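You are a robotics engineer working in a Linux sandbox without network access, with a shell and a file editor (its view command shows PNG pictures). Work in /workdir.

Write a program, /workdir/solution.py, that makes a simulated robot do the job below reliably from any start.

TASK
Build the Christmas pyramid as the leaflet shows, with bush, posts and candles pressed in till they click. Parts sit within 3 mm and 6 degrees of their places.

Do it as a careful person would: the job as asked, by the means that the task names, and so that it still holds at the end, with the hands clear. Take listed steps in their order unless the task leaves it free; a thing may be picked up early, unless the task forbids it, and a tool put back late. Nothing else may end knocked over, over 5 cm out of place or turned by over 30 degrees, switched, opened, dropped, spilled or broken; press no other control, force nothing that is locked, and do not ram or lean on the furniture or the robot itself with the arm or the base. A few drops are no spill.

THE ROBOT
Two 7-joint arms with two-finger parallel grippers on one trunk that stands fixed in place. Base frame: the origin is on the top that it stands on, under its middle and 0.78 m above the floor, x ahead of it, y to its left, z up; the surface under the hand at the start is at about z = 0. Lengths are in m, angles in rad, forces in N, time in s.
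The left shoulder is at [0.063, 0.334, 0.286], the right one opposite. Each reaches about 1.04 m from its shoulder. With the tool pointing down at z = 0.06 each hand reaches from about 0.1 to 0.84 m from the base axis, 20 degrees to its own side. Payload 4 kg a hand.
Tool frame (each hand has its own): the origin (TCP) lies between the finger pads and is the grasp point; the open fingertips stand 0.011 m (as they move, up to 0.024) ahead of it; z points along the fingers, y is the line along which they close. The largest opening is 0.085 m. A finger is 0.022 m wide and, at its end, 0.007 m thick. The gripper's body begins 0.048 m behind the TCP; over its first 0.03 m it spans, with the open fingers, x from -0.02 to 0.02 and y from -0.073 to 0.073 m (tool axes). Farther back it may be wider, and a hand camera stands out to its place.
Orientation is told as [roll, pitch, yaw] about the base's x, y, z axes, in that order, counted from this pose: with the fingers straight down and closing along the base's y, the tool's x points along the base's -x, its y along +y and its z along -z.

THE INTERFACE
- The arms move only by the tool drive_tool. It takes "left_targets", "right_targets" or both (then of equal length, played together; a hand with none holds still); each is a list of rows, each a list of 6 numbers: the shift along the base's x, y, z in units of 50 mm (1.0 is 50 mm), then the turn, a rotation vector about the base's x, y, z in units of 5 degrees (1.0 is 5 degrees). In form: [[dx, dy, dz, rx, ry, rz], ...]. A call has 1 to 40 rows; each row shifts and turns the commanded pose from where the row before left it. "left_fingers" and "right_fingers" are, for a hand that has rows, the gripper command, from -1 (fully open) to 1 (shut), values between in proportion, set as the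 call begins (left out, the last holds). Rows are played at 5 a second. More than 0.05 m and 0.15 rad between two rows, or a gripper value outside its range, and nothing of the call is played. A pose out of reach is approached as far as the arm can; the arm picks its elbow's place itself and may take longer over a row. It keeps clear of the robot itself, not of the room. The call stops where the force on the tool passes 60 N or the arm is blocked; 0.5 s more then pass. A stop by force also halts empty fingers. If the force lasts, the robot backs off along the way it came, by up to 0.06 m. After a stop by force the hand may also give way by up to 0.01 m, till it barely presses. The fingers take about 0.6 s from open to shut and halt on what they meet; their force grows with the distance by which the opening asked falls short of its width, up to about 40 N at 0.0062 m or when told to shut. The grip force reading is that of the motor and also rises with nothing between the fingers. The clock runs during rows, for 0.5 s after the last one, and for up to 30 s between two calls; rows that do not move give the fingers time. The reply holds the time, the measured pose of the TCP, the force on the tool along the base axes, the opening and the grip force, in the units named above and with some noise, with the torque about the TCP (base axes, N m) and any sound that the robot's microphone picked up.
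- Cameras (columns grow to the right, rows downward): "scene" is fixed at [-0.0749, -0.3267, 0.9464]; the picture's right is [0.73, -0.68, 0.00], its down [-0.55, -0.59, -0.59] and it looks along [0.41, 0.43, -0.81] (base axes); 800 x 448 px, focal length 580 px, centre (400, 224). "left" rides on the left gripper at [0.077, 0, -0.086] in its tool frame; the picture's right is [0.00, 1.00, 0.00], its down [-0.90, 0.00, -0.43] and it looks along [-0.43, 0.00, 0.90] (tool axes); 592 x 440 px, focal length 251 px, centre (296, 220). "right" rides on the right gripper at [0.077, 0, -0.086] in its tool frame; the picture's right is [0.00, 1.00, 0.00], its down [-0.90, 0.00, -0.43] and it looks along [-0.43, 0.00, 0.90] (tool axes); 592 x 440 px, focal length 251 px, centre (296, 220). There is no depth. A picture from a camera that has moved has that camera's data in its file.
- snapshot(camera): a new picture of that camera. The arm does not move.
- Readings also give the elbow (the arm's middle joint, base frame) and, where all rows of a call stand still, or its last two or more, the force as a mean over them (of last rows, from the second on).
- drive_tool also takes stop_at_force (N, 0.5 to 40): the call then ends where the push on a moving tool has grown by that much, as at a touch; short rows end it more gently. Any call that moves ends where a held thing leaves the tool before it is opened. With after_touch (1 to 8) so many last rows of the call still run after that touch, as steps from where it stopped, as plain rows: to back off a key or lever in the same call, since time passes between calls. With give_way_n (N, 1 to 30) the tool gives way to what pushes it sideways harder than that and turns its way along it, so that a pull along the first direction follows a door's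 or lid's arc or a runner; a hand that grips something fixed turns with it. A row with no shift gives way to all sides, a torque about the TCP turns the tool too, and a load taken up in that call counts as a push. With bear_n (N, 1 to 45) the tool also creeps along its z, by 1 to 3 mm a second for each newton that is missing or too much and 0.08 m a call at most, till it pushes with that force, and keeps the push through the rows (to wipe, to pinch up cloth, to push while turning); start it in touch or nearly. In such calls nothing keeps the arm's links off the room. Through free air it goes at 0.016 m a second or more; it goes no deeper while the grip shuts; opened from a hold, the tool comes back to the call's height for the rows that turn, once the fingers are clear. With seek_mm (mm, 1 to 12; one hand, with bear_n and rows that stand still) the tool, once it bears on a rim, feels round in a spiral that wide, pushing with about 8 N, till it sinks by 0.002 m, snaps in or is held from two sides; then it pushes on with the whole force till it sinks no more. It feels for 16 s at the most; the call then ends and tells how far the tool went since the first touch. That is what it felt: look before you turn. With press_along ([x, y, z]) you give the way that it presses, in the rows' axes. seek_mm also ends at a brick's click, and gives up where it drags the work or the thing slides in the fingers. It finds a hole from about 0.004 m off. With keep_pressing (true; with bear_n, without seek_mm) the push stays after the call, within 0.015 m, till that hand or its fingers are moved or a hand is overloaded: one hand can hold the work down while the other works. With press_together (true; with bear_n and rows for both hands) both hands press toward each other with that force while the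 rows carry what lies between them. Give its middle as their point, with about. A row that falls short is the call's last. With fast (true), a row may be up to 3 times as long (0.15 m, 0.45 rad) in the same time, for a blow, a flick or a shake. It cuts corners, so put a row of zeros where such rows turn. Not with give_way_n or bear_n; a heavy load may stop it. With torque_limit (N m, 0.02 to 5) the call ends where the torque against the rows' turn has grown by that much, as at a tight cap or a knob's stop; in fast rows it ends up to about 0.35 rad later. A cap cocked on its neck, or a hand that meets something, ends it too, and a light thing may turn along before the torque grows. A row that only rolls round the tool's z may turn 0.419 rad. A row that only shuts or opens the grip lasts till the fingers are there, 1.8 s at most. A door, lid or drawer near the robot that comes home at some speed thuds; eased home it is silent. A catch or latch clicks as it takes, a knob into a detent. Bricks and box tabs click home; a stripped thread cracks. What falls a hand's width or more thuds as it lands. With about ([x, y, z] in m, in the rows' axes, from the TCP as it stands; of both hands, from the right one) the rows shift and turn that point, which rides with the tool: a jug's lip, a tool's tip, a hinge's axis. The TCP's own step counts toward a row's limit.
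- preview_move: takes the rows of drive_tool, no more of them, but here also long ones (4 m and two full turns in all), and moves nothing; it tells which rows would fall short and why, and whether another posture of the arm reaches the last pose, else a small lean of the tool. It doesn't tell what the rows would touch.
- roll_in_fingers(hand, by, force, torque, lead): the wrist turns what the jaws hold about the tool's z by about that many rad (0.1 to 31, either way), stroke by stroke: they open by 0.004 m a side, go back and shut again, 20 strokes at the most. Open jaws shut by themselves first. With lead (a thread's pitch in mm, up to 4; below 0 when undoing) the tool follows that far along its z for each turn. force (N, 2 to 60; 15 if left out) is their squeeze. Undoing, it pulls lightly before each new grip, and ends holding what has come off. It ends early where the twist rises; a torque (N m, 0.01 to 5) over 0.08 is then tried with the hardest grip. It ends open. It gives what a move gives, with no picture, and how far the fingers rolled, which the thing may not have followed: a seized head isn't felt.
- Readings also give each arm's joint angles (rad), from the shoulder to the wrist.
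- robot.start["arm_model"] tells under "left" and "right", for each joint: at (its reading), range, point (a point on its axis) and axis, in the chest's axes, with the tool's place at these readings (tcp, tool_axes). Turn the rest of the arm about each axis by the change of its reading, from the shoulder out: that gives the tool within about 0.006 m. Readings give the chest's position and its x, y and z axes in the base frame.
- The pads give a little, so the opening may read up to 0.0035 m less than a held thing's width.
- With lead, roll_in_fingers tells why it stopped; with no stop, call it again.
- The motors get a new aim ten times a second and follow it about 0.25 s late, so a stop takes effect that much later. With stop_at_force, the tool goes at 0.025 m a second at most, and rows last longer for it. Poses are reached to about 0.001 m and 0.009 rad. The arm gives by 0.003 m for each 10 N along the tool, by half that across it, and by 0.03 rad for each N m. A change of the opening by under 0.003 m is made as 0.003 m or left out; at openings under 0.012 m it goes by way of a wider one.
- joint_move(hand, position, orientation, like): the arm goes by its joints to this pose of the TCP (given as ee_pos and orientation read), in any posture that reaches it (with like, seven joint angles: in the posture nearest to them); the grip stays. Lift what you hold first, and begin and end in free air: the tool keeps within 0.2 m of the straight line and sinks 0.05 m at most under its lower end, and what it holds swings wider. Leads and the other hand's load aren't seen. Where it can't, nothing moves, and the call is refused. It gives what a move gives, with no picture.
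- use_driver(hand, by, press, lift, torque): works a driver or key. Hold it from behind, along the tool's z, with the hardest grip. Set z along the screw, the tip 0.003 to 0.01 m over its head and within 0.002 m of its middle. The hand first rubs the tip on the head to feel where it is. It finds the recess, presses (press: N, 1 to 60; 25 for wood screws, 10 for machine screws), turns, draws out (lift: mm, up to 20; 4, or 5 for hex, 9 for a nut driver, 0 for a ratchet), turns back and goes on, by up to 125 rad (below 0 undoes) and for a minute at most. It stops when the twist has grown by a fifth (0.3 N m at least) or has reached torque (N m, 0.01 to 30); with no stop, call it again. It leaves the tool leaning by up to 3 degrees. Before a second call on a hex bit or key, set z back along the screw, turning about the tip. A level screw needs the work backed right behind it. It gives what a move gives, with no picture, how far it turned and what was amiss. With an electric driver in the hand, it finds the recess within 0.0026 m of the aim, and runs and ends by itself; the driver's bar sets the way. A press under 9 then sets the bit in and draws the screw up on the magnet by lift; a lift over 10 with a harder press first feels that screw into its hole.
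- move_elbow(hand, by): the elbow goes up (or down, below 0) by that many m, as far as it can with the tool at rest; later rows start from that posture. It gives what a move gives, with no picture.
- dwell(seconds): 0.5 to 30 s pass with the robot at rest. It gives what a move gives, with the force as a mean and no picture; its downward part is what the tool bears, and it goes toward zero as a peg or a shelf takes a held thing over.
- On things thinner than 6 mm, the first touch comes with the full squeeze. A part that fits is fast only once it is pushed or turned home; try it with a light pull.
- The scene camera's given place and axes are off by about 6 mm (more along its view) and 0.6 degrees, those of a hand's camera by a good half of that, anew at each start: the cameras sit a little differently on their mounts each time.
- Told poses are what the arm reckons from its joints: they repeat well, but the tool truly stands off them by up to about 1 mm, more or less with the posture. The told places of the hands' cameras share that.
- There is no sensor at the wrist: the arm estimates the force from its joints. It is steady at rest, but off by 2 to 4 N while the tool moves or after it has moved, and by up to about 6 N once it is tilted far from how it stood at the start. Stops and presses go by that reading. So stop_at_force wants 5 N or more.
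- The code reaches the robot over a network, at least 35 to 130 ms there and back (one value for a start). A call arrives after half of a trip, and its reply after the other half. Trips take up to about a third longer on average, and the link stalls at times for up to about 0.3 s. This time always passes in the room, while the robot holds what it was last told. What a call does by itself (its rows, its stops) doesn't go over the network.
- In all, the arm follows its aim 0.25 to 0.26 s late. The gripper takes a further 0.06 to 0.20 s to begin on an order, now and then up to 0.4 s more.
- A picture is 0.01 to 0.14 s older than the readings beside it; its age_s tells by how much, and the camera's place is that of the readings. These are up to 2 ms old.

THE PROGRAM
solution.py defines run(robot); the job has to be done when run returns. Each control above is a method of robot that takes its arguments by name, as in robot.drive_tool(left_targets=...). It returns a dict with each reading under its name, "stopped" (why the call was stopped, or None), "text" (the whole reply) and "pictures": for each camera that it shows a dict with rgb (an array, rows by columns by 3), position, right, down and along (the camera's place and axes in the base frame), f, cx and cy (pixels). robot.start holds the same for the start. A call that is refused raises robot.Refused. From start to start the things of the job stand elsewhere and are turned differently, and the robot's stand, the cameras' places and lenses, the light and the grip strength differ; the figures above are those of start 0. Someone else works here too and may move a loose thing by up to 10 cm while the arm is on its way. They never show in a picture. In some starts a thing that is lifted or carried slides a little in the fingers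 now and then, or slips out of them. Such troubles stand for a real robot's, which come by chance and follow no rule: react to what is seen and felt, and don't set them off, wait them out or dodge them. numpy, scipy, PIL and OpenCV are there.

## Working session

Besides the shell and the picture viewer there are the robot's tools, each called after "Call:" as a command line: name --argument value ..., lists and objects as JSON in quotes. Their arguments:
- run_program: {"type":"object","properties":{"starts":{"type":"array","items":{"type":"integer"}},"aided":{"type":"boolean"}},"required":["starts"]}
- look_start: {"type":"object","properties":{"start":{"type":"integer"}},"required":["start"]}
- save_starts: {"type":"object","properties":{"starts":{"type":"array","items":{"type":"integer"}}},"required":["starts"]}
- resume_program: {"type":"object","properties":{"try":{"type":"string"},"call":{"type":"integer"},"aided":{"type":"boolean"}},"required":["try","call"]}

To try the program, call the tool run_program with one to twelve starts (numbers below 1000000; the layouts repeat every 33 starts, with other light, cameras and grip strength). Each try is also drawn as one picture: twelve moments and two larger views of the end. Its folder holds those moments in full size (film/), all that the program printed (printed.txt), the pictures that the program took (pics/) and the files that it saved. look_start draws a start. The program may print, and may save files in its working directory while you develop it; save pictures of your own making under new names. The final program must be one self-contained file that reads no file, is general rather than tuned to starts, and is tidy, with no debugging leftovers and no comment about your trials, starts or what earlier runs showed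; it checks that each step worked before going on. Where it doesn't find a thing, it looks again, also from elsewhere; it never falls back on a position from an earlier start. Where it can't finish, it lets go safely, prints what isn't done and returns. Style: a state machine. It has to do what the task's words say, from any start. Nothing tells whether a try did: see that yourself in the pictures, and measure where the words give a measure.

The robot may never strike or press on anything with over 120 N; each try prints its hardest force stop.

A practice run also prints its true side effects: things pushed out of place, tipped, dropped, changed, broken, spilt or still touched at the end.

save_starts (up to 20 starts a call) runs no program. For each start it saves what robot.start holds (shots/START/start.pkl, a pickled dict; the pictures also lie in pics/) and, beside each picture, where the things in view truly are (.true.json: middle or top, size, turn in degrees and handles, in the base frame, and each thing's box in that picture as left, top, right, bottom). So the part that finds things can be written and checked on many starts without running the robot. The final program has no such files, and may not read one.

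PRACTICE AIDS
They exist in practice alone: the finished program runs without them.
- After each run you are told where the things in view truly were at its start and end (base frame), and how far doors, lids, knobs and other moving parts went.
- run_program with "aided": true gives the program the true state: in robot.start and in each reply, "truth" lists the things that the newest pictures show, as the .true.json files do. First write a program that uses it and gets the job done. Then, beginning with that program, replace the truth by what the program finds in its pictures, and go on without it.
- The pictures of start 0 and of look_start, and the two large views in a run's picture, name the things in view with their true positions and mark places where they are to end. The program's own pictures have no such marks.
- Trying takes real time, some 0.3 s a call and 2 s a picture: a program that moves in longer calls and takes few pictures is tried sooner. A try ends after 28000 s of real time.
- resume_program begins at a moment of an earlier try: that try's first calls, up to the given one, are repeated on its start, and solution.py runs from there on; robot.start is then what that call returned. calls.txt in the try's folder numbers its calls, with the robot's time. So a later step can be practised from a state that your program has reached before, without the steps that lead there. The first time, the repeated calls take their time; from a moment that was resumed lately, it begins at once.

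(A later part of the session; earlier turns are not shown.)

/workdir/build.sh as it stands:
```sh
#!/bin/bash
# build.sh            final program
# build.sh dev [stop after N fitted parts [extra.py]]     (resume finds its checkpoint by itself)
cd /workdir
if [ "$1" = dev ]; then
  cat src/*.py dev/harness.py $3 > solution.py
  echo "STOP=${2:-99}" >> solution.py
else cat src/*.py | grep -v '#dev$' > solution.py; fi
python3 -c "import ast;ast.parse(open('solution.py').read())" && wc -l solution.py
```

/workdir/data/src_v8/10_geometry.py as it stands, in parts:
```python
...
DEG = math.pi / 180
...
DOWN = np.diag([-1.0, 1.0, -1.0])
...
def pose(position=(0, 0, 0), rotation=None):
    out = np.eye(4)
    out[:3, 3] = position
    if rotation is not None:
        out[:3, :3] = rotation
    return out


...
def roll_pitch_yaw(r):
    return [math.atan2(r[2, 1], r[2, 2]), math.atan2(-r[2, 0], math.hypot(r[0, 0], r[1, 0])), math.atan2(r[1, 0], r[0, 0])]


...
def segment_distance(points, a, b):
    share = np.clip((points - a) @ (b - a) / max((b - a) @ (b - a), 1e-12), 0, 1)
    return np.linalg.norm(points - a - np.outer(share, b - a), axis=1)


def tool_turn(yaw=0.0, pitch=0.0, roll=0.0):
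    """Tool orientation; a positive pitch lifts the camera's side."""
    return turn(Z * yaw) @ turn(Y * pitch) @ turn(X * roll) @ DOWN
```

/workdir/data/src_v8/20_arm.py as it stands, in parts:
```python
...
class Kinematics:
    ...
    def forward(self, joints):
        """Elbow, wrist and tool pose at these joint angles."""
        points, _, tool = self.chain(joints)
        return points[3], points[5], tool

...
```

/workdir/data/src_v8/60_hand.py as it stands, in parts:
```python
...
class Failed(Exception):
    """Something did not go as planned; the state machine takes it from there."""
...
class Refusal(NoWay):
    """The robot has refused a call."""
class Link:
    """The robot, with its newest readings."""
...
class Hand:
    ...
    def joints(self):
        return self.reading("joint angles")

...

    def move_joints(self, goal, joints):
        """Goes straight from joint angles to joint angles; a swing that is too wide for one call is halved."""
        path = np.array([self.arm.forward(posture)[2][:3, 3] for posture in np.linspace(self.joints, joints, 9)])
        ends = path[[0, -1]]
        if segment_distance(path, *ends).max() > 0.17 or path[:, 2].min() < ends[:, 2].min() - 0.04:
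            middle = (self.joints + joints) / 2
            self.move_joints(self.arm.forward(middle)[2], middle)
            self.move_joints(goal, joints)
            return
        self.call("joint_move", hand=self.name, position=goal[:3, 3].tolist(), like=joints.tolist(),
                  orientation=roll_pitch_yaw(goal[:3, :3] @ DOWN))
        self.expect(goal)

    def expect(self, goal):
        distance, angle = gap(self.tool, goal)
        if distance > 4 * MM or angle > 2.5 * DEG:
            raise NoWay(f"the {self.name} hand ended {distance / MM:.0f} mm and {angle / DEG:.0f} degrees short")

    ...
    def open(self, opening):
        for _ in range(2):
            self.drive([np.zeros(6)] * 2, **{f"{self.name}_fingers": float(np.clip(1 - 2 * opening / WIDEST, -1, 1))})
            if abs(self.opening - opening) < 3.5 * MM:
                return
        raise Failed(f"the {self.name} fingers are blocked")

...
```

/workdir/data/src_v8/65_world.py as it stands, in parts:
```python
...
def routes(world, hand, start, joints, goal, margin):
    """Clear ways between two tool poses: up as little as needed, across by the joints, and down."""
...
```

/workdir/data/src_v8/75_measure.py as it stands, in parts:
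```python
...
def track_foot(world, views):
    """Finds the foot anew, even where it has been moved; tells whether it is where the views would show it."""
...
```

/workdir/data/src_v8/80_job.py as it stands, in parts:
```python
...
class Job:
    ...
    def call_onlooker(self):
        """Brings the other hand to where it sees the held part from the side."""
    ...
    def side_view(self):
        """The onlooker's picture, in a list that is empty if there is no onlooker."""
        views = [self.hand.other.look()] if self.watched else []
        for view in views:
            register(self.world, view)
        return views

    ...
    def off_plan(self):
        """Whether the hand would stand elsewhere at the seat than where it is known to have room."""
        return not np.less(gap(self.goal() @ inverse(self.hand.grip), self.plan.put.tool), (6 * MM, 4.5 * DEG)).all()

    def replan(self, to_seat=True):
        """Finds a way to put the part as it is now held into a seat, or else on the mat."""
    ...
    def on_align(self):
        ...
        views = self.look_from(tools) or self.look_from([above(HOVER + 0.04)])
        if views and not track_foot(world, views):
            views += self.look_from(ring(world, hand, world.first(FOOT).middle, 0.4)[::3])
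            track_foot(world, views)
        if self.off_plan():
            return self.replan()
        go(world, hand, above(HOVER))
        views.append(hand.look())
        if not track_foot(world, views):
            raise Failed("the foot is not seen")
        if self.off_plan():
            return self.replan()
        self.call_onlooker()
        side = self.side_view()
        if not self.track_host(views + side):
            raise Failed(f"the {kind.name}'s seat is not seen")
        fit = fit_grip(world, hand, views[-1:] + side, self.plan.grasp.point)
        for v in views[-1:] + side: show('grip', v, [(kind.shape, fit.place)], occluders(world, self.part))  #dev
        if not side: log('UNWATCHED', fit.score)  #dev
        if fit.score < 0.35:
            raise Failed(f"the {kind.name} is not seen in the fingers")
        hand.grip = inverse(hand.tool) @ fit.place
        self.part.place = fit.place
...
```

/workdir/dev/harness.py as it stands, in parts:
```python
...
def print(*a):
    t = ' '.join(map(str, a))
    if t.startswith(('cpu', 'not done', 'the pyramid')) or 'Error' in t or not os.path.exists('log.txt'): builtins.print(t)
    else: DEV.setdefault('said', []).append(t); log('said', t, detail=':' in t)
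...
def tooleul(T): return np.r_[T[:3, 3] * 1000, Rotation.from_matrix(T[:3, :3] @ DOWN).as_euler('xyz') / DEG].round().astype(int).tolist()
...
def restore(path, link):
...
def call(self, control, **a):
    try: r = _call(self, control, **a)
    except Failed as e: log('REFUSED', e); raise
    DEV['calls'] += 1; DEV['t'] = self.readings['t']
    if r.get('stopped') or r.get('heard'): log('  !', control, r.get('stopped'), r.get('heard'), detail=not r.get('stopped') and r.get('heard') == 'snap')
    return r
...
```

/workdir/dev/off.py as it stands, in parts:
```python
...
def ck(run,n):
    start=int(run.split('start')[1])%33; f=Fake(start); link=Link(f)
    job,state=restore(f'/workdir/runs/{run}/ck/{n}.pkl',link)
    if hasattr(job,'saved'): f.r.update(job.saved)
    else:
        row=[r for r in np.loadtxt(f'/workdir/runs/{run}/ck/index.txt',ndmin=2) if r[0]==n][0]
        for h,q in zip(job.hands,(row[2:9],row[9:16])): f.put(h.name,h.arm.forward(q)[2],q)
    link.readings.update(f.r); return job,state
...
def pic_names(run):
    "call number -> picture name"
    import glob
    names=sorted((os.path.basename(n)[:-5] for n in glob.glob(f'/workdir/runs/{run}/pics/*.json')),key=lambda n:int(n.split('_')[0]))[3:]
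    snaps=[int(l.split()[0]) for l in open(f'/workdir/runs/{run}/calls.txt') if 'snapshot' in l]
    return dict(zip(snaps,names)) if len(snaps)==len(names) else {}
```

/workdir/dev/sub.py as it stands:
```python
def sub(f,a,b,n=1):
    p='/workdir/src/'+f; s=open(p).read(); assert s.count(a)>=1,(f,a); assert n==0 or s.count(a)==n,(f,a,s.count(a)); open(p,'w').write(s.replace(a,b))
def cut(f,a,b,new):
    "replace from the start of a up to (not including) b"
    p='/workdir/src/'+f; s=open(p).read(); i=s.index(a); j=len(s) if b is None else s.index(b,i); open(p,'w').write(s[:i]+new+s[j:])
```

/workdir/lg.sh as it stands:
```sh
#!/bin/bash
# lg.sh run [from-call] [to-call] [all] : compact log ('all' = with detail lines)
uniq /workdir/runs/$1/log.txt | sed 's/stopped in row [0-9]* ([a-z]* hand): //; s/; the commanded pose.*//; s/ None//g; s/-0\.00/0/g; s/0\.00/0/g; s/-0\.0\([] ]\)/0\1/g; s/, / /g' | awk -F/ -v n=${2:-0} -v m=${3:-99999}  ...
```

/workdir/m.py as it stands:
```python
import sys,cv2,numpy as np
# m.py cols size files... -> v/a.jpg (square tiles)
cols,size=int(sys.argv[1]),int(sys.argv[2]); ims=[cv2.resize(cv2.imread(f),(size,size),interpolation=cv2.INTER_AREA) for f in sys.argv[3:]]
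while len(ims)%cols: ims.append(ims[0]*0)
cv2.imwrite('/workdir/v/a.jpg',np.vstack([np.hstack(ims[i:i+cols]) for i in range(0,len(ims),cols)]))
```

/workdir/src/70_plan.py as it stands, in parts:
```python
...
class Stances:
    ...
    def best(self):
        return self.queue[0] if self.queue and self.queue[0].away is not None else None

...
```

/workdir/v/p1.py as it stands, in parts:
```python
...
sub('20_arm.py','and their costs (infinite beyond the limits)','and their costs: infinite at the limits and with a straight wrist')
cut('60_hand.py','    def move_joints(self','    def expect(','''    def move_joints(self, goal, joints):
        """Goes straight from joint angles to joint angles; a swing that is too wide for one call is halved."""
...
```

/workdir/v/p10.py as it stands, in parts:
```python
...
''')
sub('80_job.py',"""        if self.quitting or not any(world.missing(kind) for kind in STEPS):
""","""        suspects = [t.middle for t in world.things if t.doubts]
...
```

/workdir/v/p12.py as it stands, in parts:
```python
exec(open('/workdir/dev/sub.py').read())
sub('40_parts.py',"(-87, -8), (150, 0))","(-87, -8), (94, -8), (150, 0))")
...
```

```bash
cd /workdir && cat src/75_measure.py
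```

```text
# ---------------------------------------------------------------- keeping track of the parts

FOUND = 0.42    # the score from which a fit is believed


def around(point, reach):
    return point[0] - reach, point[0] + reach, point[1] - reach, point[1] + reach


def occluders(world, thing):
    """What stands about and may hide a thing."""
    return world.bodies(thing, *(hand.load for hand in world.hands))


def fit_grip(world, hand, views, point):
    """Fits the held part's pose. One camera sees too little of a slide between the pads; with two it is sought."""
    shape, others, start, axes = hand.load.kind.shape, occluders(world, hand.load), hand.held, hand.tool[:3, :3]

    def fit_from(place, loose, **options):
        spread = (loose * MM, 0.7 * MM, loose * MM, 1 * DEG, 1.5 * loose * DEG, 1 * DEG)
        return refine(shape, place, views, spread, others, axes=axes, pivot=point, **options)

    if len(views) < 2:
        return fit_from(start, 0.7)
    notch = min(6 * DEG, 5 * MM / np.linalg.norm(shape.sparse - point, axis=1).max())
    slides = [nudge(start, np.r_[axes @ (x * MM, 0, z * MM), axes[:, 1] * k * notch], carry(start, point))
              for x, z in ((0, 0), (0, 4), (0, 8), (0, 12), (0, -4), (4, 2), (-4, 2))
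              for k in (0, 1, -1, 2.2, -2.2, 3.7, -3.7, 5.5, -5.5)]
    rough = sorted((fit_from(place, 2, slacks=(3, 2, 1.5)) for place in slides), key=lambda fit: -fit.score)
    kept, slid = fit_from(start, 2), best_fit(fit_from(fit.place, 2) for fit in rough[:4])
    log('grip', kept.score, kept.count, eul(inverse(hand.tool) @ kept.place @ inverse(hand.grip)), 'slid', slid.score, eul(inverse(hand.tool) @ slid.place @ inverse(hand.grip)), 'was', truth_of(hand.link, Thing(hand.load.kind, start)), 'now', truth_of(hand.link, Thing(hand.load.kind, kept.place))[1:2], detail=slid.score < kept.score + 0.05 and gap(kept.place, start)[0] < 0.002)  #dev
    return slid if slid.score > kept.score + 0.05 else kept


def track_foot(world, views):
    """Finds the foot anew, even where it has been moved; tells whether it is where the views would show it."""
    foot = world.first(FOOT)
    spread = [2 * MM] * 2 + [0.7 * MM] + [0.05 * DEG] * 2 + [1.5 * DEG]
    fit = refine(FOOT.shape, foot.place, views, spread, occluders(world, foot))
    log('foot', fit.score, fit.count, eul(fit.place), detail=fit.score > 0.55)  #dev
    if fit.count < 100:
        return True
    if fit.score < FOUND:
        fit = best_fit([fit, *search(FOOT, views, around(foot.middle, 0.15), world)])
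    if fit.score > FOUND:
        world.shift(foot, min(likenesses(FOOT, fit.place), key=lambda place: gap(place, foot.place)[1]))
    return fit.score > FOUND


def register(world, view):
    """Corrects a view's place so that it agrees with the other camera on where the foot is."""
    foot = world.first(FOOT)
    fit = refine(FOOT.shape, foot.place, [view], [2 * MM] * 3 + [0.05 * DEG] * 3, occluders(world, foot))
    log('register', fit.score, fit.count, eul(inverse(foot.place) @ fit.place), detail=fit.score > 0.5 and fit.count > 100)  #dev
    if fit.score > FOUND:
        view.told = foot.place @ inverse(fit.place) @ view.told


def track_spindle(world, views):
    """Finds how the spindle leans in its bush; tells whether it was seen."""
    spindle, pivot = world.first(SPINDLE), 0.01 * Z
    upright, others = STEPS[SPINDLE].resting(spindle.parent, 0), occluders(world, spindle)
    starts = [nudge(upright, np.r_[0, 0, 0, lean * DEG], carry(upright, pivot)) for lean in [0 * X, *0.8 * circle(6)]]
    fits = [refine(SPINDLE.shape, start, views, [0.3 * MM] * 3 + [0.5 * DEG] * 2 + [0.01 * DEG], others, pivot=pivot)
            for start in starts]
    fit = max(fits, key=lambda fit: fit.score - 0.02 * (lean_of(fit.place) / DEG) ** 2)
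    seen = fit.score > 0.35 and lean_of(fit.place) < 2.5 * DEG
    log('spindle', fit.score, fit.count, eul(fit.place), truth_of(world.hands[0].link, Thing(SPINDLE, fit.place)), detail=fit.score > 0.5)  #dev
    for v in views: show('spindle', v, [(SPINDLE.shape, fit.place)], others, carry(fit.place, 0.16 * Z))  #dev
    if seen:
        world.shift(spindle, fit.place)
    return seen


def track_rotor(world, rotor, views):
    """Finds how the turntable or the hub has turned and tipped; tells whether it was seen."""
    kind, others, period = rotor.kind, occluders(world, rotor), 2 * math.pi / rotor.kind.folds
    centre = STEPS[SPINDLE].resting(world.first(FOOT), 0) @ STEPS[kind].seats[0]
    spread = [1 * MM] * 2 + [0.6 * MM] + [1.2 * DEG] * 2 + [8 * DEG]
    starts = [pose(centre[:3, 3], turn(Z * (yaw_of(rotor.place) + angle))) for angle in (steps(period, 9 * DEG) - 0.5) * period]
    fit = best_fit(refine(kind.shape, start, views, spread, others) for start in [rotor.place, *starts])
    log(kind.name, fit.score, fit.count, eul(fit.place), truth_of(world.hands[0].link, Thing(kind, fit.place)), detail=fit.score > 0.55 and gap(fit.place, rotor.place)[1] < 3 * DEG)  #dev
    if fit.score < FOUND or fit.count < 60:
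        return False
    place = min(likenesses(kind, fit.place), key=lambda p: gap(p, rotor.place)[1])
    riders = [t for t in world.things if t.parent is rotor and not t.doubted]
    if gap(place, rotor.place)[1] > 6 * DEG and 0 < len(riders) < kind.folds:
        solid = world.bodies(*riders, *(hand.load for hand in world.hands))
        place = max(likenesses(kind, place), key=lambda p: sum(
            refine(t.kind.shape, p @ inverse(rotor.place) @ t.place, views, [1 * MM] * 3 + [2 * DEG] * 3, solid).score
            for t in riders))
    world.shift(rotor, place)
    return True


def in_seat(world, thing, views):
    """Whether the views show a fitted part in its seat; None where they show too little of it."""
    kind, step = thing.kind, STEPS[thing.kind]
    rest = step.resting(thing.parent, thing.seat)
    if kind in (TURNTABLE, HUB):
        track_rotor(world, thing, views)
        rest = spun_like(rest, thing.place)
    lean = 0.6 * DEG if kind is SPINDLE else 2 * DEG
    fit = refine(kind.shape, rest, views, [1.2 * MM] * 3 + [lean] * 2 + [2.5 * DEG], occluders(world, thing), pivot=0 * Z)
    distance, angle = gap(rest, fit.place)
    good = fit.score > 0.36 and distance < 3.5 * MM and angle < 6 * DEG
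    log('seat?', kind.name, thing.seat, good, fit.score, fit.count, eul(inverse(rest) @ fit.place), truth_of(world.hands[0].link, Thing(kind, fit.place)), detail=good and fit.score > 0.52)  #dev
    for v in views[:1 if good else 3]: show('seat', v, [(kind.shape, fit.place)], occluders(world, thing))  #dev
    if fit.count < 30:
        return None
    if good and kind not in (SPINDLE, TURNTABLE, HUB) and not thing.fast:
        thing.place = fit.place
    return good


def stuck(world, thing, views):
    """The best fit for a part that stands above its seat."""
    step = STEPS[thing.kind]
    rest = spun_like(step.resting(thing.parent, thing.seat), thing.place)
    return best_fit(refine(thing.kind.shape, shifted(rest, rise * Z), views, [3 * MM] * 3 + [8 * DEG] * 3, occluders(world, thing))
                    for rise in np.arange(4 * MM, step.depth + 3 * MM, 4 * MM))


def pinned(world, thing):
    """Whether a part cannot have left its seat, as it has clicked or another is threaded on over it."""
    stack = (SPINDLE, *THREADED)
    over = stack[stack.index(thing.kind) + 1:] if thing.kind in stack else ()
    return thing.fast or any(not t.doubts for kind in over for t in world.fitted(kind))


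def review_fitted(world, views):
    """Doubts the fitted parts that are not seen in their seats, and frees those that are seen above them."""
    track_foot(world, views)
    for thing in [t for kind in STEPS for t in world.fitted(kind)]:
        near = nearest_views(views, thing.middle, 5)
        verdict = in_seat(world, thing, near) if near and thing in world.things and not thing.fast else None
        if verdict is None:
            continue
        thing.doubts = 0 if verdict or pinned(world, thing) else thing.doubts + 1
        if thing.doubted:
            fit = stuck(world, thing, near)
            log('stuck?', fit.score, eul(fit.place))  #dev
            if fit.score > 0.55 and not np.less(gap(fit.place, thing.place), (3.5 * MM, 8 * DEG)).all():
                world.remove(thing)
                world.add(thing.kind, fit.place)


def review_loose(world, things, views):
    """Corrects the poses of loose parts that the views show well; gives those that seem to be gone."""
    gone = []
    for thing in things:
        near = nearest_views(views, thing.middle, 4)
        if len(near) >= 2:
            fit = locate(thing.kind, thing.place, near, world, occluders(world, thing))
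            if fit.count > 60 and fit.score > 0.55:
                thing.place = fit.place
            elif fit.count > 100 and fit.score < 0.3 and thing.kind is not VANE_HOLDER:
                log('gone', thing.kind.name, fit.score, fit.count, eul(thing.place))  #dev
                gone.append(thing)
    return gone


def leaners(world, kind, views, others):
    """Fits for a kind of part in those of its stands that are not known to be taken."""
    stands = [place for shape, place in world.stands if shape is STANDS.get(kind)
              and all(gap(place, thing.place)[0] > 0.01 for thing in world.all(kind))]
    nears = [nearest_views(views, carry(place, kind.shape.middle), 4) for place in stands]
    return [locate_in_stand(kind, place, near, world, others) for place, near in zip(stands, nears) if len(near) > 1]


def find_missing(world, views, box, mirages):
    """Adds the missing parts that the views show; gives the places of matches too poor to be believed."""
    leads = []
    for kind in (TURNTABLE, HUB, BEAM, POST, SPINDLE, CANDLE, SPRUCE, VANE, BUSH, VANE_HOLDER):
        for model in (stood(kind), kind) if kind in STANDS else (kind,):
            wanted, doubted = world.missing(kind), [t for t in world.all(kind) if t.doubted]
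            if not wanted:
                break
            others = world.bodies(*doubted)
            fits = search(model, views, box, world, others, wanted, leaners(world, model, views, others))
            log('found', kind.name, [f.score for f in fits[:wanted + 1]], [eul(f.place).round().astype(int).tolist() for f in fits[:wanted]] if kind is not VANE_HOLDER else '')  #dev
            fits = [fit for fit in fits if sum(other is kind and gap(fit.place, place)[0] < 0.015 for other, place in mirages) < 2
                    and not any(overlap(kind.shape, fit.place, *t.body) for t in doubted)]
            for fit in fits[:wanted]:
                if fit.score > FOUND + 0.08 * bool(doubted):
                    world.add(kind, fit.place)
                    if model is not kind:
                        world.stands.append((STANDS[kind], fit.place))
                elif kind is not VANE_HOLDER:
                    leads.append(fit)
    return [fit.place[:3, 3] for fit in sorted(leads, key=lambda fit: -fit.score) if fit.score > 0.3]
```

```bash
cd /workdir && cat > v/t32.py <<'E'
exec(open('/workdir/dev/off.py').read())
import glob
job,st=ck('023_start71',780); h=job.hand
print(st,h.name,tooleul(h.tool),h.joints.round(2), h.arm.low.round(2) if hasattr(h.arm,'low') else '', h.other.joints.round(2), tooleul(h.other.tool))
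print(sorted(int(os.path.basename(p)[:-4]) for p in glob.glob('/workdir/runs/023_start71/ck/*.pkl') if 770<int(os.path.basename(p)[:-4])<795))
job,st=ck('023_start71',781); h=job.hand
print(st,h.name,tooleul(h.tool),h.joints.round(2))
e,w,t=h.arm.forward(h.joints); print(e,w)
N=pic_names('023_start79'); print([ (k,v) for k,v in N.items() if 128<k<150])
E
python3 v/t32.py; cat src/20_arm.py; grep -c "" runs/023_start71/printed.txt; head -c 1500 runs/023_start71/printed.txt
```

```text
State.ALIGN left [222, 581, 59, 31, 0, 46] [-0.49  0.61 -0.02  2.3   0.95  0.66  1.92] [-3.05 -2.2  -3.05  0.03 -3.05 -2.04 -3.05] [-0.88  0.18  0.03  1.58 -0.    1.38  0.41] [300, -630, 330, 0, 0, 151]
[780, 781, 790]
State.RECOVER left [221, 581, 88, 31, 0, 46] [-0.52  0.52 -0.07  2.29  0.87  0.74  2.02]
[0.24 0.44 0.65] [0.34 0.47 0.35]
[(131, '159_left'), (133, '161_left'), (136, '165_right'), (140, '169_left'), (142, '171_left'), (144, '173_left'), (146, '176_left'), (148, '178_left')]

# ---------------------------------------------------------------- arm kinematics

def spin_z(a):
    c, s, zero = np.cos(a), np.sin(a), np.zeros_like(a)
    return np.stack([c, -s, zero, s, c, zero, zero, zero, zero + 1], -1).reshape(*np.shape(a), 3, 3)


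def spin_y(a):
    c, s, zero = np.cos(a), np.sin(a), np.zeros_like(a)
    return np.stack([c, zero, s, zero, zero + 1, zero, -s, zero, c], -1).reshape(*np.shape(a), 3, 3)


class Kinematics:
    """An arm with a ball shoulder, an elbow and a ball wrist, sized from the robot's arm model."""

    SWIVELS = np.linspace(-1.2, 1.2, 13)

    def __init__(self, model, chest):
        now, points, axes = np.eye(4), [], []
        for at, point, axis in zip(model["at"], model["point"], model["axis"]):
            points.append(carry(now, point))
            axes.append(now[:3, :3] @ axis)
            back = turn(-at * unit(axis))
            now = now @ pose(point - back @ point, back)
        tcp = carry(now, model["tcp"])
        self.sign = np.sign([a[1] + a[2] for a in axes])
        self.shoulder = np.array([points[0][0], points[0][1], points[1][2]]) + chest
        self.upper = points[3][2] - points[1][2]
        self.fore = points[5][2] - points[3][2]
        self.hand = tcp[2] - points[5][2]
        self.rest = now[:3, :3] @ np.array(model["tool_axes"]).T
        self.low, self.high = np.array(model["range"]).T

    def chain(self, joints):
        """A point on each joint's axis, the axes, and the tool pose."""
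        rotation, point, points, axes = np.eye(3), self.shoulder, [], []
        for angle, axis, length in zip(joints * self.sign, itertools.cycle((Z, Y)), (0, self.upper, 0, self.fore, 0, self.hand, 0)):
            points.append(point)
            axes.append(rotation @ axis)
            rotation = rotation @ turn(angle * axis)
            point = point + length * rotation[:, 2]
        return np.array(points), np.array(axes) * self.sign[:, None], pose(point, rotation @ self.rest)

    def forward(self, joints):
        """Elbow, wrist and tool pose at these joint angles."""
        points, _, tool = self.chain(joints)
        return points[3], points[5], tool

    def postures(self, tool, swivels=SWIVELS):
        """Joint angles that reach a tool pose, and their costs: infinite at the limits and with a straight wrist."""
        wrist = tool[:3, 3] - self.hand * tool[:3, 2]
        line = wrist - self.shoulder
        span = np.linalg.norm(line)
        bend = (span ** 2 - self.upper ** 2 - self.fore ** 2) / (2 * self.upper * self.fore)
        if abs(bend) > 0.97:
            return np.zeros((1, 7)), np.array([np.inf])
        line = line / span
        rise = math.acos((self.upper ** 2 + span ** 2 - self.fore ** 2) / (2 * self.upper * span))
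        up = unit(Z - line * line[2])
        swivel, back = np.tile(swivels, 2), np.repeat([1.0, -1.0], len(swivels))
        upper = math.cos(rise) * line + math.sin(rise) * (
            np.outer(np.cos(swivel), up) + np.outer(np.sin(swivel), np.cross(line, up)))
        q1 = np.arctan2(back * upper[:, 1], back * upper[:, 0])
        q2 = back * np.arccos(upper[:, 2])
        r = spin_z(q1) @ spin_y(q2)
        fore = np.einsum("nji,nj->ni", r, wrist - self.shoulder - self.upper * upper)
        q3 = np.arctan2(fore[:, 1], fore[:, 0])
        q4 = np.full_like(q1, math.acos(bend))
        r = (r @ spin_z(q3) @ spin_y(q4)).transpose(0, 2, 1) @ tool[:3, :3] @ self.rest.T
        q5 = np.arctan2(r[:, 1, 2], r[:, 0, 2])
        q6 = np.arccos(np.clip(r[:, 2, 2], -1, 1))
        q7 = np.arctan2(r[:, 2, 1], -r[:, 2, 0])
        q = np.stack([q1, q2, q3, q4, q5, q6, q7], 1) * self.sign
        room = np.minimum(q - self.low, self.high - q)
        room[:, 3] *= 3
        cost = (swivel ** 2 + 0.15 * q3 ** 2 + 0.1 * q5 ** 2 + 6 * np.maximum(0, 1 - q4) ** 2
                + 8 * (np.maximum(0, 0.5 - room) ** 2).sum(1) + 12 * np.maximum(0, 0.6 - q6) ** 2)
        return q, np.where((room.min(1) > 0.12) & (q6 > 0.25), cost, np.inf)

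    def best(self, tool):
        q, cost = self.postures(tool)
        return q[cost.argmin()], float(cost.min())

    def leeway(self, joints):
        """How far a posture keeps from the joints' limits and from a straight elbow or wrist."""
        straight = (joints * self.sign)[[3, 5]].min() - 0.25
        return min(straight, (joints - self.low).min() - 0.04, (self.high - joints).min() - 0.04)

    def glide(self, joints, *tools):
        """The posture in which straight moves through tool poses end; None if the arm cannot follow them."""
        least = min(0.0, self.leeway(joints) - 0.02)
        points, axes, now = self.chain(joints)
        for tool in tools:
            distance, angle = gap(now, tool)
            for left in (*range(math.ceil(distance / 0.03 + angle / 0.15), 0, -1), 1):
                jacobian = np.c_[np.cross(axes, now[:3, 3] - points), axes].T
                joints = joints + jacobian.T @ np.linalg.solve(jacobian @ jacobian.T + 1e-5 * np.eye(6), difference(now, tool) / left)
                if self.leeway(joints) < least:
                    return None
                points, axes, now = self.chain(joints)
        return joints
2
the pyramid is built
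cpu 185 real 2403
```

```bash
cd /workdir && cat dev/harness.py | head -80; cat > v/t32.py <<'E'
exec(open('/workdir/dev/off.py').read())
job,st=ck('023_start71',781); h=job.hand; w=job.world
vias = [pose((x, y * h.side, 0.38), tool_turn(math.pi + yaw * h.side)) for yaw in (0, -1.3, 1.3) for x, y in ((0.42, 0.2), (0.36, 0.48))]
for g in vias+[pose((.33,.119,.3),tool_turn(0,11*DEG))]:
    r=next(routes(w,h,h.tool,h.joints,g,.02),None)
    if not r: print('none'); continue
    up,down,q=r
    path=np.array([h.arm.forward(p)[2][:3,3] for p in np.linspace(h.joints,q,9)])
    print(tooleul(g),len(up),len(down),q.round(2),'dev %.3f'%segment_distance(path,path[0],path[-1]).max(),'sink %.3f'%(min(path[0,2],path[-1,2])-path[:,2].min()))
E
python3 v/t32.py
```

```text
# ======== development harness
import glob, os, pickle, time, traceback
np.set_printoptions(precision=2, suppress=True, linewidth=250)
DEV = dict(calls=0, t=0, pics=0, t0=time.time())
def fmt(a):
    if isinstance(a, (float, np.floating)): return '%.2f' % a
    if isinstance(a, np.ndarray): return '[' + ' '.join(('%.2f' if abs(a).max() < 3 else '%.1f') % x for x in a.ravel()) + ']'
    if isinstance(a, (list, tuple)): return '(' + ' '.join(map(fmt, a)) + ')'
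    return str(a)
def log(*a, detail=False):
    with open('log.txt', 'a') as f: f.write('%d/%d %s' % (DEV['calls'], DEV['t'], '~' * bool(detail)) + ' '.join(map(fmt, a)) + '\n')
import builtins
def print(*a):
    t = ' '.join(map(str, a))
    if t.startswith(('cpu', 'not done', 'the pyramid')) or 'Error' in t or not os.path.exists('log.txt'): builtins.print(t)
    else: DEV.setdefault('said', []).append(t); log('said', t, detail=':' in t)
def eul(T): return np.r_[T[:3, 3] * 1000, Rotation.from_matrix(T[:3, :3]).as_euler('xyz') / DEG]
def tooleul(T): return np.r_[T[:3, 3] * 1000, Rotation.from_matrix(T[:3, :3] @ DOWN).as_euler('xyz') / DEG].round().astype(int).tolist()
def show(tag, v, items, others=(), c=None, size=360):
    sh, T = items[-1]; half = max(0.035, min(sh.radius * 1.15, 0.09)) if c is None else 0.045
    c = carry(T, sh.middle) if c is None else c
    uv = v.project(c); s = size / (2 * half * v.focal / max(0.03, carry(inverse(v.camera), c)[2])); org = uv - size / 2 / s
    im = cv2.warpAffine(v.rgb, np.array([[s, 0, -s * org[0]], [0, s, -s * org[1]]]), (size, size), flags=cv2.INTER_CUBIC)
    for sh, T in items:
        for q in (v.project(carry(T, v.contour(sh, T, [o for o in others if o[0] is not sh or o[1] is not T])[0])) - org) * s:
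            if 0 < q.min() and q.max() < size: cv2.circle(im, tuple((q * 8).round().astype(int)), 6, (0, 255, 255), -1, cv2.LINE_AA, 3)
    DEV['pics'] += 1; name = '%04d_%03d_%s' % (DEV['calls'], DEV['pics'] % 1000, tag)
    cv2.putText(im, name, (3, 12), 0, 0.45, (255, 255, 0), 1)
    os.makedirs('o', exist_ok=True); cv2.imwrite('o/' + name + '.jpg', im[..., ::-1])
def truth_of(link, thing):
    T = [t for t in link.readings.get('truth') or [] if thing.kind.name in t['name']]
    if not T or thing.kind.name == 'vane holder': return ''
    t = min(T, key=lambda t: np.linalg.norm(thing.middle - t['centre']))
    return ('truth', (t['centre'] - thing.middle) * 1000, t['yaw'], t['tilt'])
def named():
    d = {k: v for k, v in globals().items() if isinstance(v, Kind)}
    d.update({k + '.shape': v.shape for k, v in list(d.items())})
    d.update({'stand ' + k.name: v for k, v in STANDS.items()})
    d.update({'step%d' % i: s for i, s in enumerate(STEPS.values())})
    d.update({k: v for k, v in globals().items() if isinstance(v, type) and v.__module__ == Kind.__module__})
    d.update({'State.' + s.name: s for s in State})
    return d
def checkpoint(job, state):
    if state.name not in ('CHOOSE', 'INSERT', 'ALIGN', 'FIND', 'RECOVER') or DEV.get('last') == DEV['calls']: return
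    DEV['last'] = DEV['calls']
    ids = {id(v): k for k, v in named().items()}; ids[id(job.link)] = 'link'
    class P(pickle.Pickler):
        def persistent_id(s, o): return ids.get(id(o))
        def reducer_override(s, o):
            if id(type(o)) in ids and not isinstance(o, (type, enum.Enum)): return object.__new__, (type(o),), o.__dict__
            return NotImplemented
    os.makedirs('ck', exist_ok=True); views = job.views
    with open('ck/%d.pkl' % DEV['calls'], 'wb') as f: job.saved = {k: v for k, v in job.link.readings.items() if k != 'pictures'}; P(f).dump((job, state))
    r = job.link.readings
    with open('ck/index.txt', 'a') as f: f.write(' '.join(map(str, [DEV['calls'], r['t'], *r['left_joint angles'], *r['right_joint angles']])) + '\n')
    log('--', state.name, 'cpu %.0f real %.0f' % (time.process_time(), time.time() - DEV['t0']), detail=True)
    if state.name == 'CHOOSE' and sum(bool(t.parent) for t in job.world.things) >= STOP: raise Stop()
class Stop(BaseException): pass
def restore(path, link):
    d = named(); d['link'] = link
    class U(pickle.Unpickler):
        def persistent_load(s, k): return d.get(k, Link)
    job, state = U(open(path, 'rb')).load()
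    for k in ('detours', 'approaches'): job.__dict__.setdefault(k, 0)
    job.__dict__.setdefault('unheard', [])
    for t in job.world.things: t.__dict__.setdefault('doubts', 2 * t.__dict__.pop('doubted', 0))
    return job, state
_call = Link.call
def call(self, control, **a):
    try: r = _call(self, control, **a)
    except Failed as e: log('REFUSED', e); raise
    DEV['calls'] += 1; DEV['t'] = self.readings['t']
    if r.get('stopped') or r.get('heard'): log('  !', control, r.get('stopped'), r.get('heard'), detail=not r.get('stopped') and r.get('heard') == 'snap')
    return r
Link.call = call
def run(robot):
    try:
        if robot.start['t'] > 0:
[420, 200, 380, 0, 0, 180] 0 1 [ 0.35  0.16 -0.    1.44  0.    1.53 -0.35] dev 0.104 sink 0.000
[360, 480, 380, 0, 0, 180] 0 1 [-0.46  0.05  0.    1.57  0.    1.52  0.46] dev 0.043 sink 0.000
[420, 200, 380, 0, 0, 106] 0 1 [ 0.35  0.16 -0.    1.44  0.    1.53  0.95] dev 0.104 sink 0.000
[360, 480, 380, 0, 0, 106] 0 1 [-0.46  0.05  0.    1.57  0.    1.52  1.76] dev 0.043 sink 0.000
[420, 200, 380, 0, 0, -106] 0 1 [ 0.35  0.16 -0.    1.44 -0.    1.53 -1.65] dev 0.104 sink 0.000
[360, 480, 380, 0, 0, -106] 0 1 [-0.46  0.05  0.    1.57 -0.    1.52 -0.84] dev 0.043 sink 0.000
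[330, 119, 300, 0, 11, 0] 1 2 [ 0.57  0.2   0.    1.58 -0.1   1.53  2.58] dev 0.112 sink 0.000
```

```bash
cd /workdir && python3 m.py 3 500 runs/023_start79/pics/{159_left,161_left,165_right,169_left,171_left,173_left}.png
```

```text
(no output)
```

View /workdir/v/a.jpg

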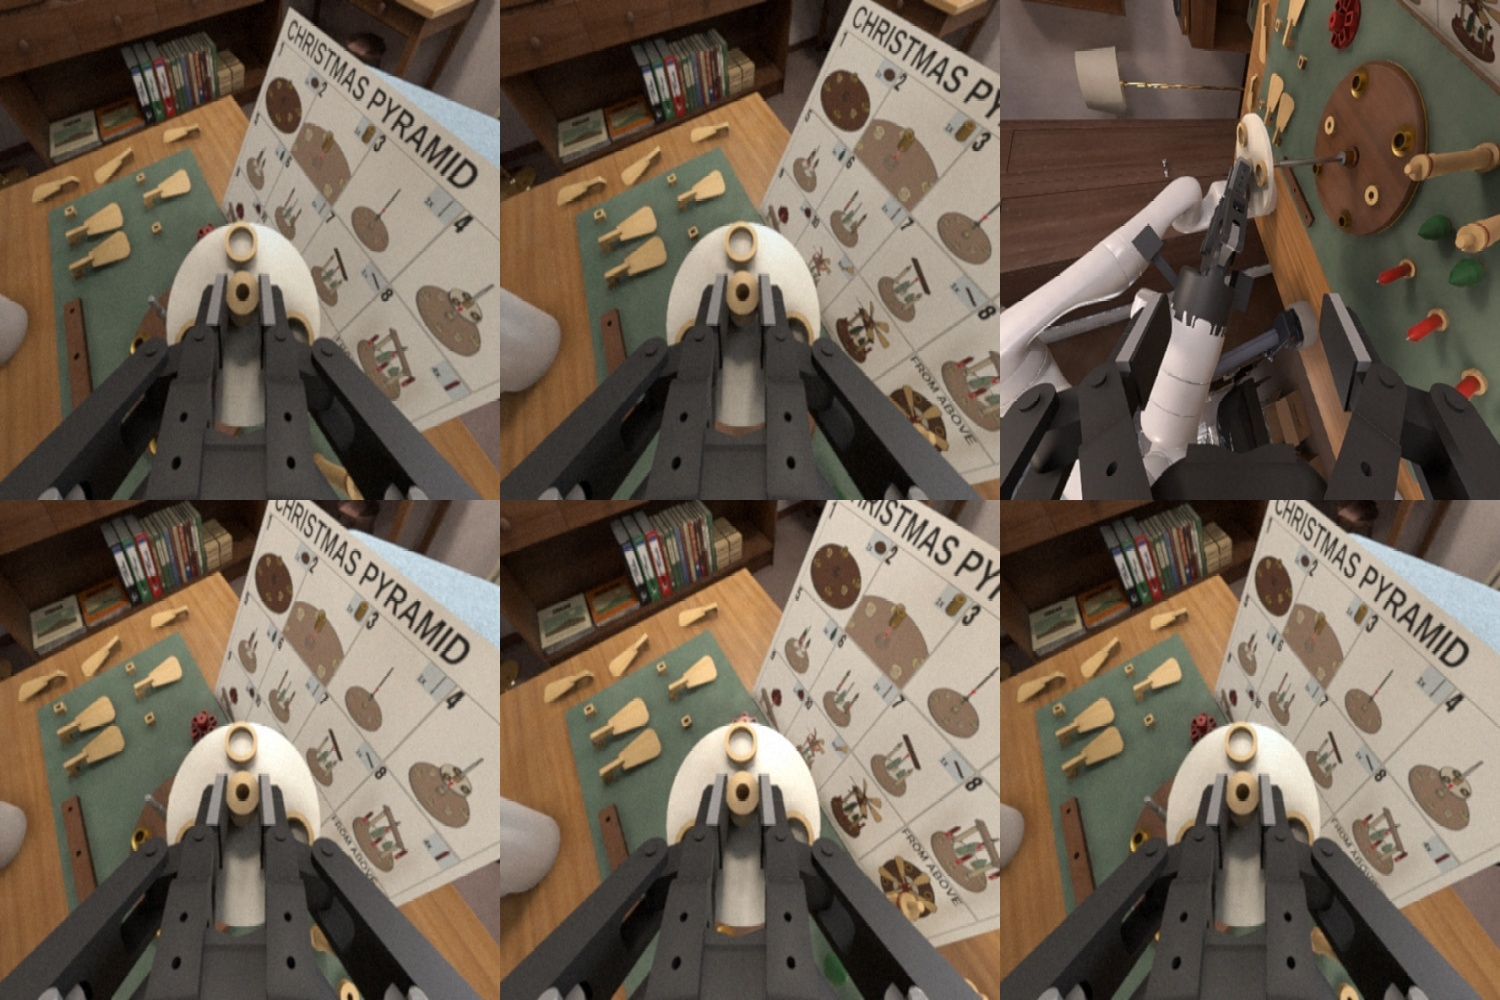

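```bash
cd /workdir && sed -n 80,120p dev/harness.py; cat > dev/probe71.py <<'E'
def run(robot):
    link=Link(robot); job,st=restore('/workdir/runs/023_start71/ck/781.pkl',link); h=job.hand; w=job.world
    P=builtins.print
    P(tooleul(h.tool),h.joints)
    goal=pose((0.36,0.48,0.38),tool_turn(math.pi)); q=h.arm.best(goal)[0]
    def attempt(qq,like=True):
        g=h.arm.forward(qq)[2]
        try:
            a=dict(like=qq.tolist()) if like else {}
            r=link.call('joint_move',hand=h.name,position=g[:3,3].tolist(),orientation=roll_pitch_yaw(g[:3,:3]@DOWN),**a)
            P('ok',qq,h.joints); return True
        except Failed as e: P('refused',qq,like,e); return False
    for rounds in range(5):
        q0=h.joints
        for s in (1,.8,.6,.4,.2,.1):
            if attempt(q0+s*(q-q0)): break
        if s==1: break
E
./build.sh dev 99 dev/probe71.py
```

```text
        if robot.start['t'] > 0:
            r = robot.start; key = np.r_[r['t'], r['left_joint angles'], r['right_joint angles']]
            found = [(np.abs((row[1:] - key) * np.r_[0.01, np.ones(14)]).sum(), os.path.dirname(f), int(row[0])) for f in glob.glob('/workdir/runs/*/ck/index.txt') for row in np.loadtxt(f, ndmin=2)]
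            d, folder, n = min(found); log('resume', d * 1000, folder, n)
            link = Link(robot); job, state = restore('%s/%d.pkl' % (folder, n), link); DEV['calls'] = n
            if 'experiment' in globals(): return experiment(job, state)
            job.run(state)
        else: Job(robot).run()
    except Stop: pass
    except Exception:
        log(traceback.format_exc()); print(traceback.format_exc()[-300:])
    print('cpu %.0f real %.0f' % (time.process_time(), time.time() - DEV['t0']))
2687 solution.py
```

Call:
resume_program --try "023_start71" --call 781

```text
start 71: the program ran to its end; ended at 1394 s after 4 calls; force stops 0; side effects: pyr vane0 is still touched; picture: runs/024_start71/film.png
truly, at the start (base frame, m): pyramid foot middle [0.36, 0.12, 0.025], turned -90.0 degrees; steel spindle middle [0.47, -0.13, 0.097], turned -90.0 degrees; white turntable middle [0.195, -0.115, 0.023], turned -35.0 degrees; turned spruce middle [0.402, -0.032, 0.038], turned -90.0 degrees; turned spruce middle [0.402, -0.084, 0.038], turned -90.0 degrees; turned spruce middle [0.554, -0.193, 0.011], turned 83.0 degrees; cross beam middle [0.19, 0.22, 0.015], turned -90.0 degrees; red hub middle [0.455, 0.27, 0.027], turned -90.0 degrees; wooden vane middle [0.186, 0.569, 0.007], turned 136.0 degrees; wooden vane middle [0.253, 0.416, 0.022], turned -90.0 degrees; wooden vane middle [0.253, 0.35, 0.022], turned -90.0 degrees; wooden vane middle [0.517, 0.424, 0.01], turned 9.0 degrees; wooden vane middle [0.413, 0.416, 0.022], turned -90.0 degrees; wooden vane middle [0.413, 0.35, 0.022], turned -90.0 degrees; brass bush middle [0.294, 0.268, 0.021], turned 139.0 degrees; turned post middle [0.47, -0.01, 0.083], turned -90.0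 degrees
truly, at the end (base frame, m): pyramid foot middle [0.361, 0.12, 0.025], turned -90.0 degrees; steel spindle middle [0.36, 0.119, 0.12], turned -71.0 degrees; white turntable middle [0.36, 0.119, 0.071], turned 29.0 degrees; turned spruce middle [0.324, 0.12, 0.092], turned -81.0 degrees; turned spruce middle [0.377, 0.088, 0.092], turned 119.0 degrees; turned spruce middle [0.378, 0.15, 0.092], turned 37.0 degrees; cross beam middle [0.36, 0.12, 0.167], turned 90.0 degrees; red hub middle [0.36, 0.119, 0.202], turned -90.0 degrees; wooden vane middle [0.394, 0.48, 0.348], turned -90.0 degrees; wooden vane middle [0.253, 0.416, 0.022], turned -90.0 degrees; wooden vane middle [0.253, 0.35, 0.022], turned -90.0 degrees; wooden vane middle [0.394, 0.06, 0.2], turned -150.0 degrees; wooden vane middle [0.325, 0.06, 0.199], turned 150.0 degrees; wooden vane middle [0.326, 0.178, 0.202], turned 30.0 degrees; brass bush middle [0.361, 0.12, 0.041], turned 75.0 degrees; turned post middle [0.36, 0.188, 0.103], turned -9.0 degrees
[221, 581, 89, 31, 0, 46] [-0.52  0.53 -0.07  2.29  0.87  0.74  2.02]
refused [-0.46  0.05  0.    1.57  0.    1.52  0.46] True joint_move was refused: it found no way there; nothing moved
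refused [-0.47  0.15 -0.01  1.72  0.17  1.36  0.78] True joint_move was refused: it found no way there; nothing moved
ok [-0.49  0.24 -0.03  1.86  0.35  1.21  1.09] [-0.48  0.24 -0.02  1.86  0.34  1.2   1.1 ]
ok [-0.46  0.05  0.    1.57  0.    1.52  0.46] [-0.45  0.05  0.03  1.57 -0.    1.52  0.47]
```

```bash
cd /workdir && python3 - <<'E'
exec(open('dev/sub.py').read())
cut('60_hand.py','    def move_joints(self, goal, joints):','    def expect(self, goal):','''    def move_joints(self, goal, joints, splits=3):
        """Goes straight from joint angles to joint angles; a swing that is too wide for one call is halved."""
        path = np.array([self.arm.forward(posture)[2][:3, 3] for posture in np.linspace(self.joints, joints, 9)])
        ends = path[[0, -1]]
        try:
            if segment_distance(path, *ends).max() > 0.17 or path[:, 2].min() < ends[:, 2].min() - 0.04:
                raise Refusal("the swing is too wide")
            self.call("joint_move", hand=self.name, position=goal[:3, 3].tolist(), like=joints.tolist(),
                      orientation=roll_pitch_yaw(goal[:3, :3] @ DOWN))
        except Refusal:
            if not splits:
                raise
            middle = (self.joints + joints) / 2
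            self.move_joints(self.arm.forward(middle)[2], middle, splits - 1)
            self.move_joints(goal, joints, splits - 1)
        self.expect(goal)

''')
sub('80_job.py','''        if not track_foot(world, views):
            raise Failed("the foot is not seen")
        if self.off_plan():
            return self.replan()
        self.call_onlooker()
        side = self.side_view()
''','''        foot_seen = track_foot(world, views)
        if self.off_plan():
            return self.replan()
        self.call_onlooker()
        side = self.side_view()
        if not (foot_seen or side and track_foot(world, side)):
            raise Failed("the foot is not seen")
''')
E
./build.sh dev; for r in runs/023_*; do r=$(basename $r); echo "== $r"; W=110 ./ev.sh $r | grep -E "FAILED" | head -8; done
```

```text
2675 solution.py
== 023_start66
== 023_start68
727/1176 FAILED APPROACH the vane is not where it was
== 023_start69
== 023_start70
== 023_start71
91/210 FAILED GRASP the fingers missed the bush
96/218 FAILED APPROACH the bush is not where it was
334/631 FAILED APPROACH the spruce is not where it was
781/1386 FAILED ALIGN the left hand has no clear way
781/1386 FAILED ALIGN the left hand has no clear way
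781/1386 FAILED ALIGN the left hand has no clear way
== 023_start73
== 023_start75
== 023_start76
108/274 FAILED APPROACH the bush is not where it was
204/458 FAILED APPROACH the spindle is not where it was
== 023_start77
366/577 FAILED GRASP the fingers missed the beam
371/585 FAILED APPROACH the beam is not where it was
765/1189 FAILED APPROACH the vane is not where it was
864/1390 FAILED ALIGN the vane's seat is not seen
== 023_start79
142/281 FAILED ALIGN the foot is not seen
148/288 FAILED ALIGN the foot is not seen
154/295 FAILED ALIGN the foot is not seen
160/302 FAILED ALIGN the foot is not seen
413/711 FAILED GRASP the left hand ended 8 mm and 0 degrees short
422/736 FAILED APPROACH the beam is not where it was
== 023_start82
== 023_start95
103/190 FAILED INSERT the bush does not go in
763/1170 FAILED APPROACH the vane is not where it was
```

```bash
cd /workdir && W=190 ./lg.sh 023_start77 355 385 all | grep -vE 'sink|cost|-- ' | head -24; echo; W=190 ./lg.sh 023_start79 402 432 all | grep -vE 'sink|cost|-- ' | head -20; echo; W=190 ./lg.sh 023_start95 80 135 all | grep -vE 'sink|cost|-- |miss' | head -40
```

```text
355/557 ~register 0.63 296.57 [-1.38 -0.77 0.92 0 -0.01 -0.01]
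355/557 ~seat? post 0 True 0.65 351.24 [0.09 -0.37 0.17 -0.11 0 -0.01] 
355/557 FITTED post 0  askew 0
361/571 ~close 0.86 262.00 moved [1.26 -1.59 0.56 -0.73 0.17 0.28] 
363/573 ~close 0.82 504.06 moved [1.18 -1.83 0.96 -2.19 -0.32 0.21] 
366/577 ~grasped 0 of 26.00 [-0.25 0.52 0.81 -0.20 -0.06 0.24] [1.30 -1.30 1.40]
366/577 ~said grasp: the fingers missed the beam
366/577 FAILED GRASP the fingers missed the beam
371/585 close 0.09 194.32 moved [1.5 -0.2 -4.9 1.4 -5.1 2.9] 
371/585 ~said approach: the beam is not where it was
371/585 FAILED APPROACH the beam is not where it was
377/601 ~foot 0.74 640.65 [359.6 -30.0 7.8 -0.1 0.1 0]
377/601 ~seat? spindle 0 True 0.68 172.83 [-0.37 0.70 0.32 -0.03 -0.27 0] 
377/601 ~turntable 0.75 281.38 [360.1 -29.3 56.1 0.2 -0.3 -59.9] 
377/601 ~seat? turntable 0 True 0.74 282.99 [-0.76 0.48 0.71 0.03 -0.18 -0.02] 
377/601 ~seat? spruce 1 True 0.75 112.23 [0.21 0.10 -0.20 -0.40 0.36 0] 
377/601 ~seat? spruce 2 True 0.70 105.58 [0.10 0.50 0.14 -0.62 0.40 0] 
377/601 ~seat? spruce 0 True 0.72 102.96 [0.13 0.30 -0.19 -0.22 0.01 0] 
377/601 found beam (0.71 0.38) ((85 -85 0 0 0 59))
377/601 found vane holder (0.22) 
384/622 ~close 0.62 306.12 moved [0.07 0.49 -0.43 -0.02 -0.02 -0.09] 

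403/695 ~register 0.61 335.54 [-0.38 -0.07 -0.64 0 -0.01 0.03]
403/695 ~seat? post 0 True 0.58 348.81 [0.20 -0.59 0.18 -0.26 -0.10 0] 
403/695 FITTED post 0  askew 0
409/706 ~close 0.79 213.33 moved [-0.11 0.01 0.20 0.01 0.03 -0.05] 
411/708 ~close 0.78 447.39 moved [0.01 0.19 -0.11 0.01 0 -0.08] 
413/711   ! drive_tool the force on the tool changed by as much as was asked
413/711 ~said grasp: the left hand ended 8 mm and 0 degrees short
413/711 FAILED GRASP the left hand ended 8 mm and 0 degrees short
422/736 close 0.08 291.46 moved [-2.0 6.2 5.9 2.7 -2.9 -0.4] 
422/736 ~said approach: the beam is not where it was
422/736 FAILED APPROACH the beam is not where it was
428/748 ~foot 0.68 654.97 [361.9 120.3 7.5 0 0 0.2]
428/748 ~seat? spindle 0 True 0.53 54.00 [-0.29 -0.08 0 0.15 -0.31 0.02] 
428/748 ~turntable 0.71 269.16 [361.4 120.7 55.9 0.3 0 -177.2] 
428/748 ~seat? turntable 0 True 0.71 267.13 [0.54 -0.25 0.26 0.14 -0.21 -0.01] 
428/748 ~seat? spruce 2 True 0.60 131.72 [-0.01 -0.13 0.76 -0.33 0.26 0] 
428/748 ~seat? spruce 0 True 0.72 116.61 [-0.54 0.22 -0.14 -0.65 -0.13 0] 
428/748 found beam (0.75 0.45) ((222 130 8 0 0 89))
428/748 found vane holder (0.66 0.40) 
431/756 ~close 0.87 156.00 moved [0.25 -0.57 0.31 -0.01 -0.01 0.06] 

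80/166   in 13.34 hop [1.10 0] left 8.74 off [1.9 0.4 7.2]
84/171   in 13.34 hop [-1.10 0] left 7.14 off [-0.9 -0.4 5.7]
87/174   in 13.34 hop [0 1.10] left 8.04 off [0.7 0.9 6.5]
90/177   in 13.34 hop [0 -1.10] left 8.24 off [0.4 -0.6 6.7]
93/180   in 13.34 hop [0.78 0.78] left 7.94 off [1.7 0.6 6.4]
97/184   in 13.34 hop [-0.78 -0.78] left 6.94 off [-0.9 -0.5 5.4]
100/187   in 13.34 hop [-0.78 0.78] left 7.34 off [-0.3 0.5 5.8]
103/190   in 13.34 hop [0.78 -0.78] left 8.04 off [1.6 -0.9 6.5]
103/190 ~said insert: the bush does not go in
103/190 FAILED INSERT the bush does not go in
106/200 REPLAN 0 0.99 (364 123 68 1 -14 -150)
110/204 ~foot 0.71 914.71 [359.7 120.0 8.4 0.1 0 0.2]
112/205 ~foot 0.68 1496.59 [359.6 120.0 8.3 0.1 0 0.2]
114/213 ~onlooker (238 10 224 45 0 -56)
115/213 ~register 0.64 447.86 [0.88 0.27 0.30 0 0 -0.01]
115/213 grip 0.59 125.70 [-4.2 0.1 -1.2 -0.6 9.8 0.2] slid 0.60 [-4.5 0.0 -1.2 -0.8 10.8 0.2] was  now 
117/222 REPLAN 0 1.97 (367 124 66 0 -23 -150)
121/226 ~foot 0.70 836.46 [359.5 120.2 8.0 0.1 0 0.2]
123/228 ~foot 0.65 1373.11 [359.6 120.1 8.1 0.1 0 0.1]
123/228 no side view the right hand has no clear way
126/239 ~onlooker (234 37 167 0 45 -146)
127/239 ~register 0.66 521.96 [1.02 0.15 1.05 0 0 0]
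127/239 ~grip 0.57 147.14 [-0.30 -0.21 0.20 -0.37 -0.65 0.16] slid 0.57 [-0.34 -0.31 0.19 -0.55 -0.47 0.22] was  now 
135/248 ~  in 12.66 hop [0 0] left 3.36 off [-0.74 -0.79 1.86]
```

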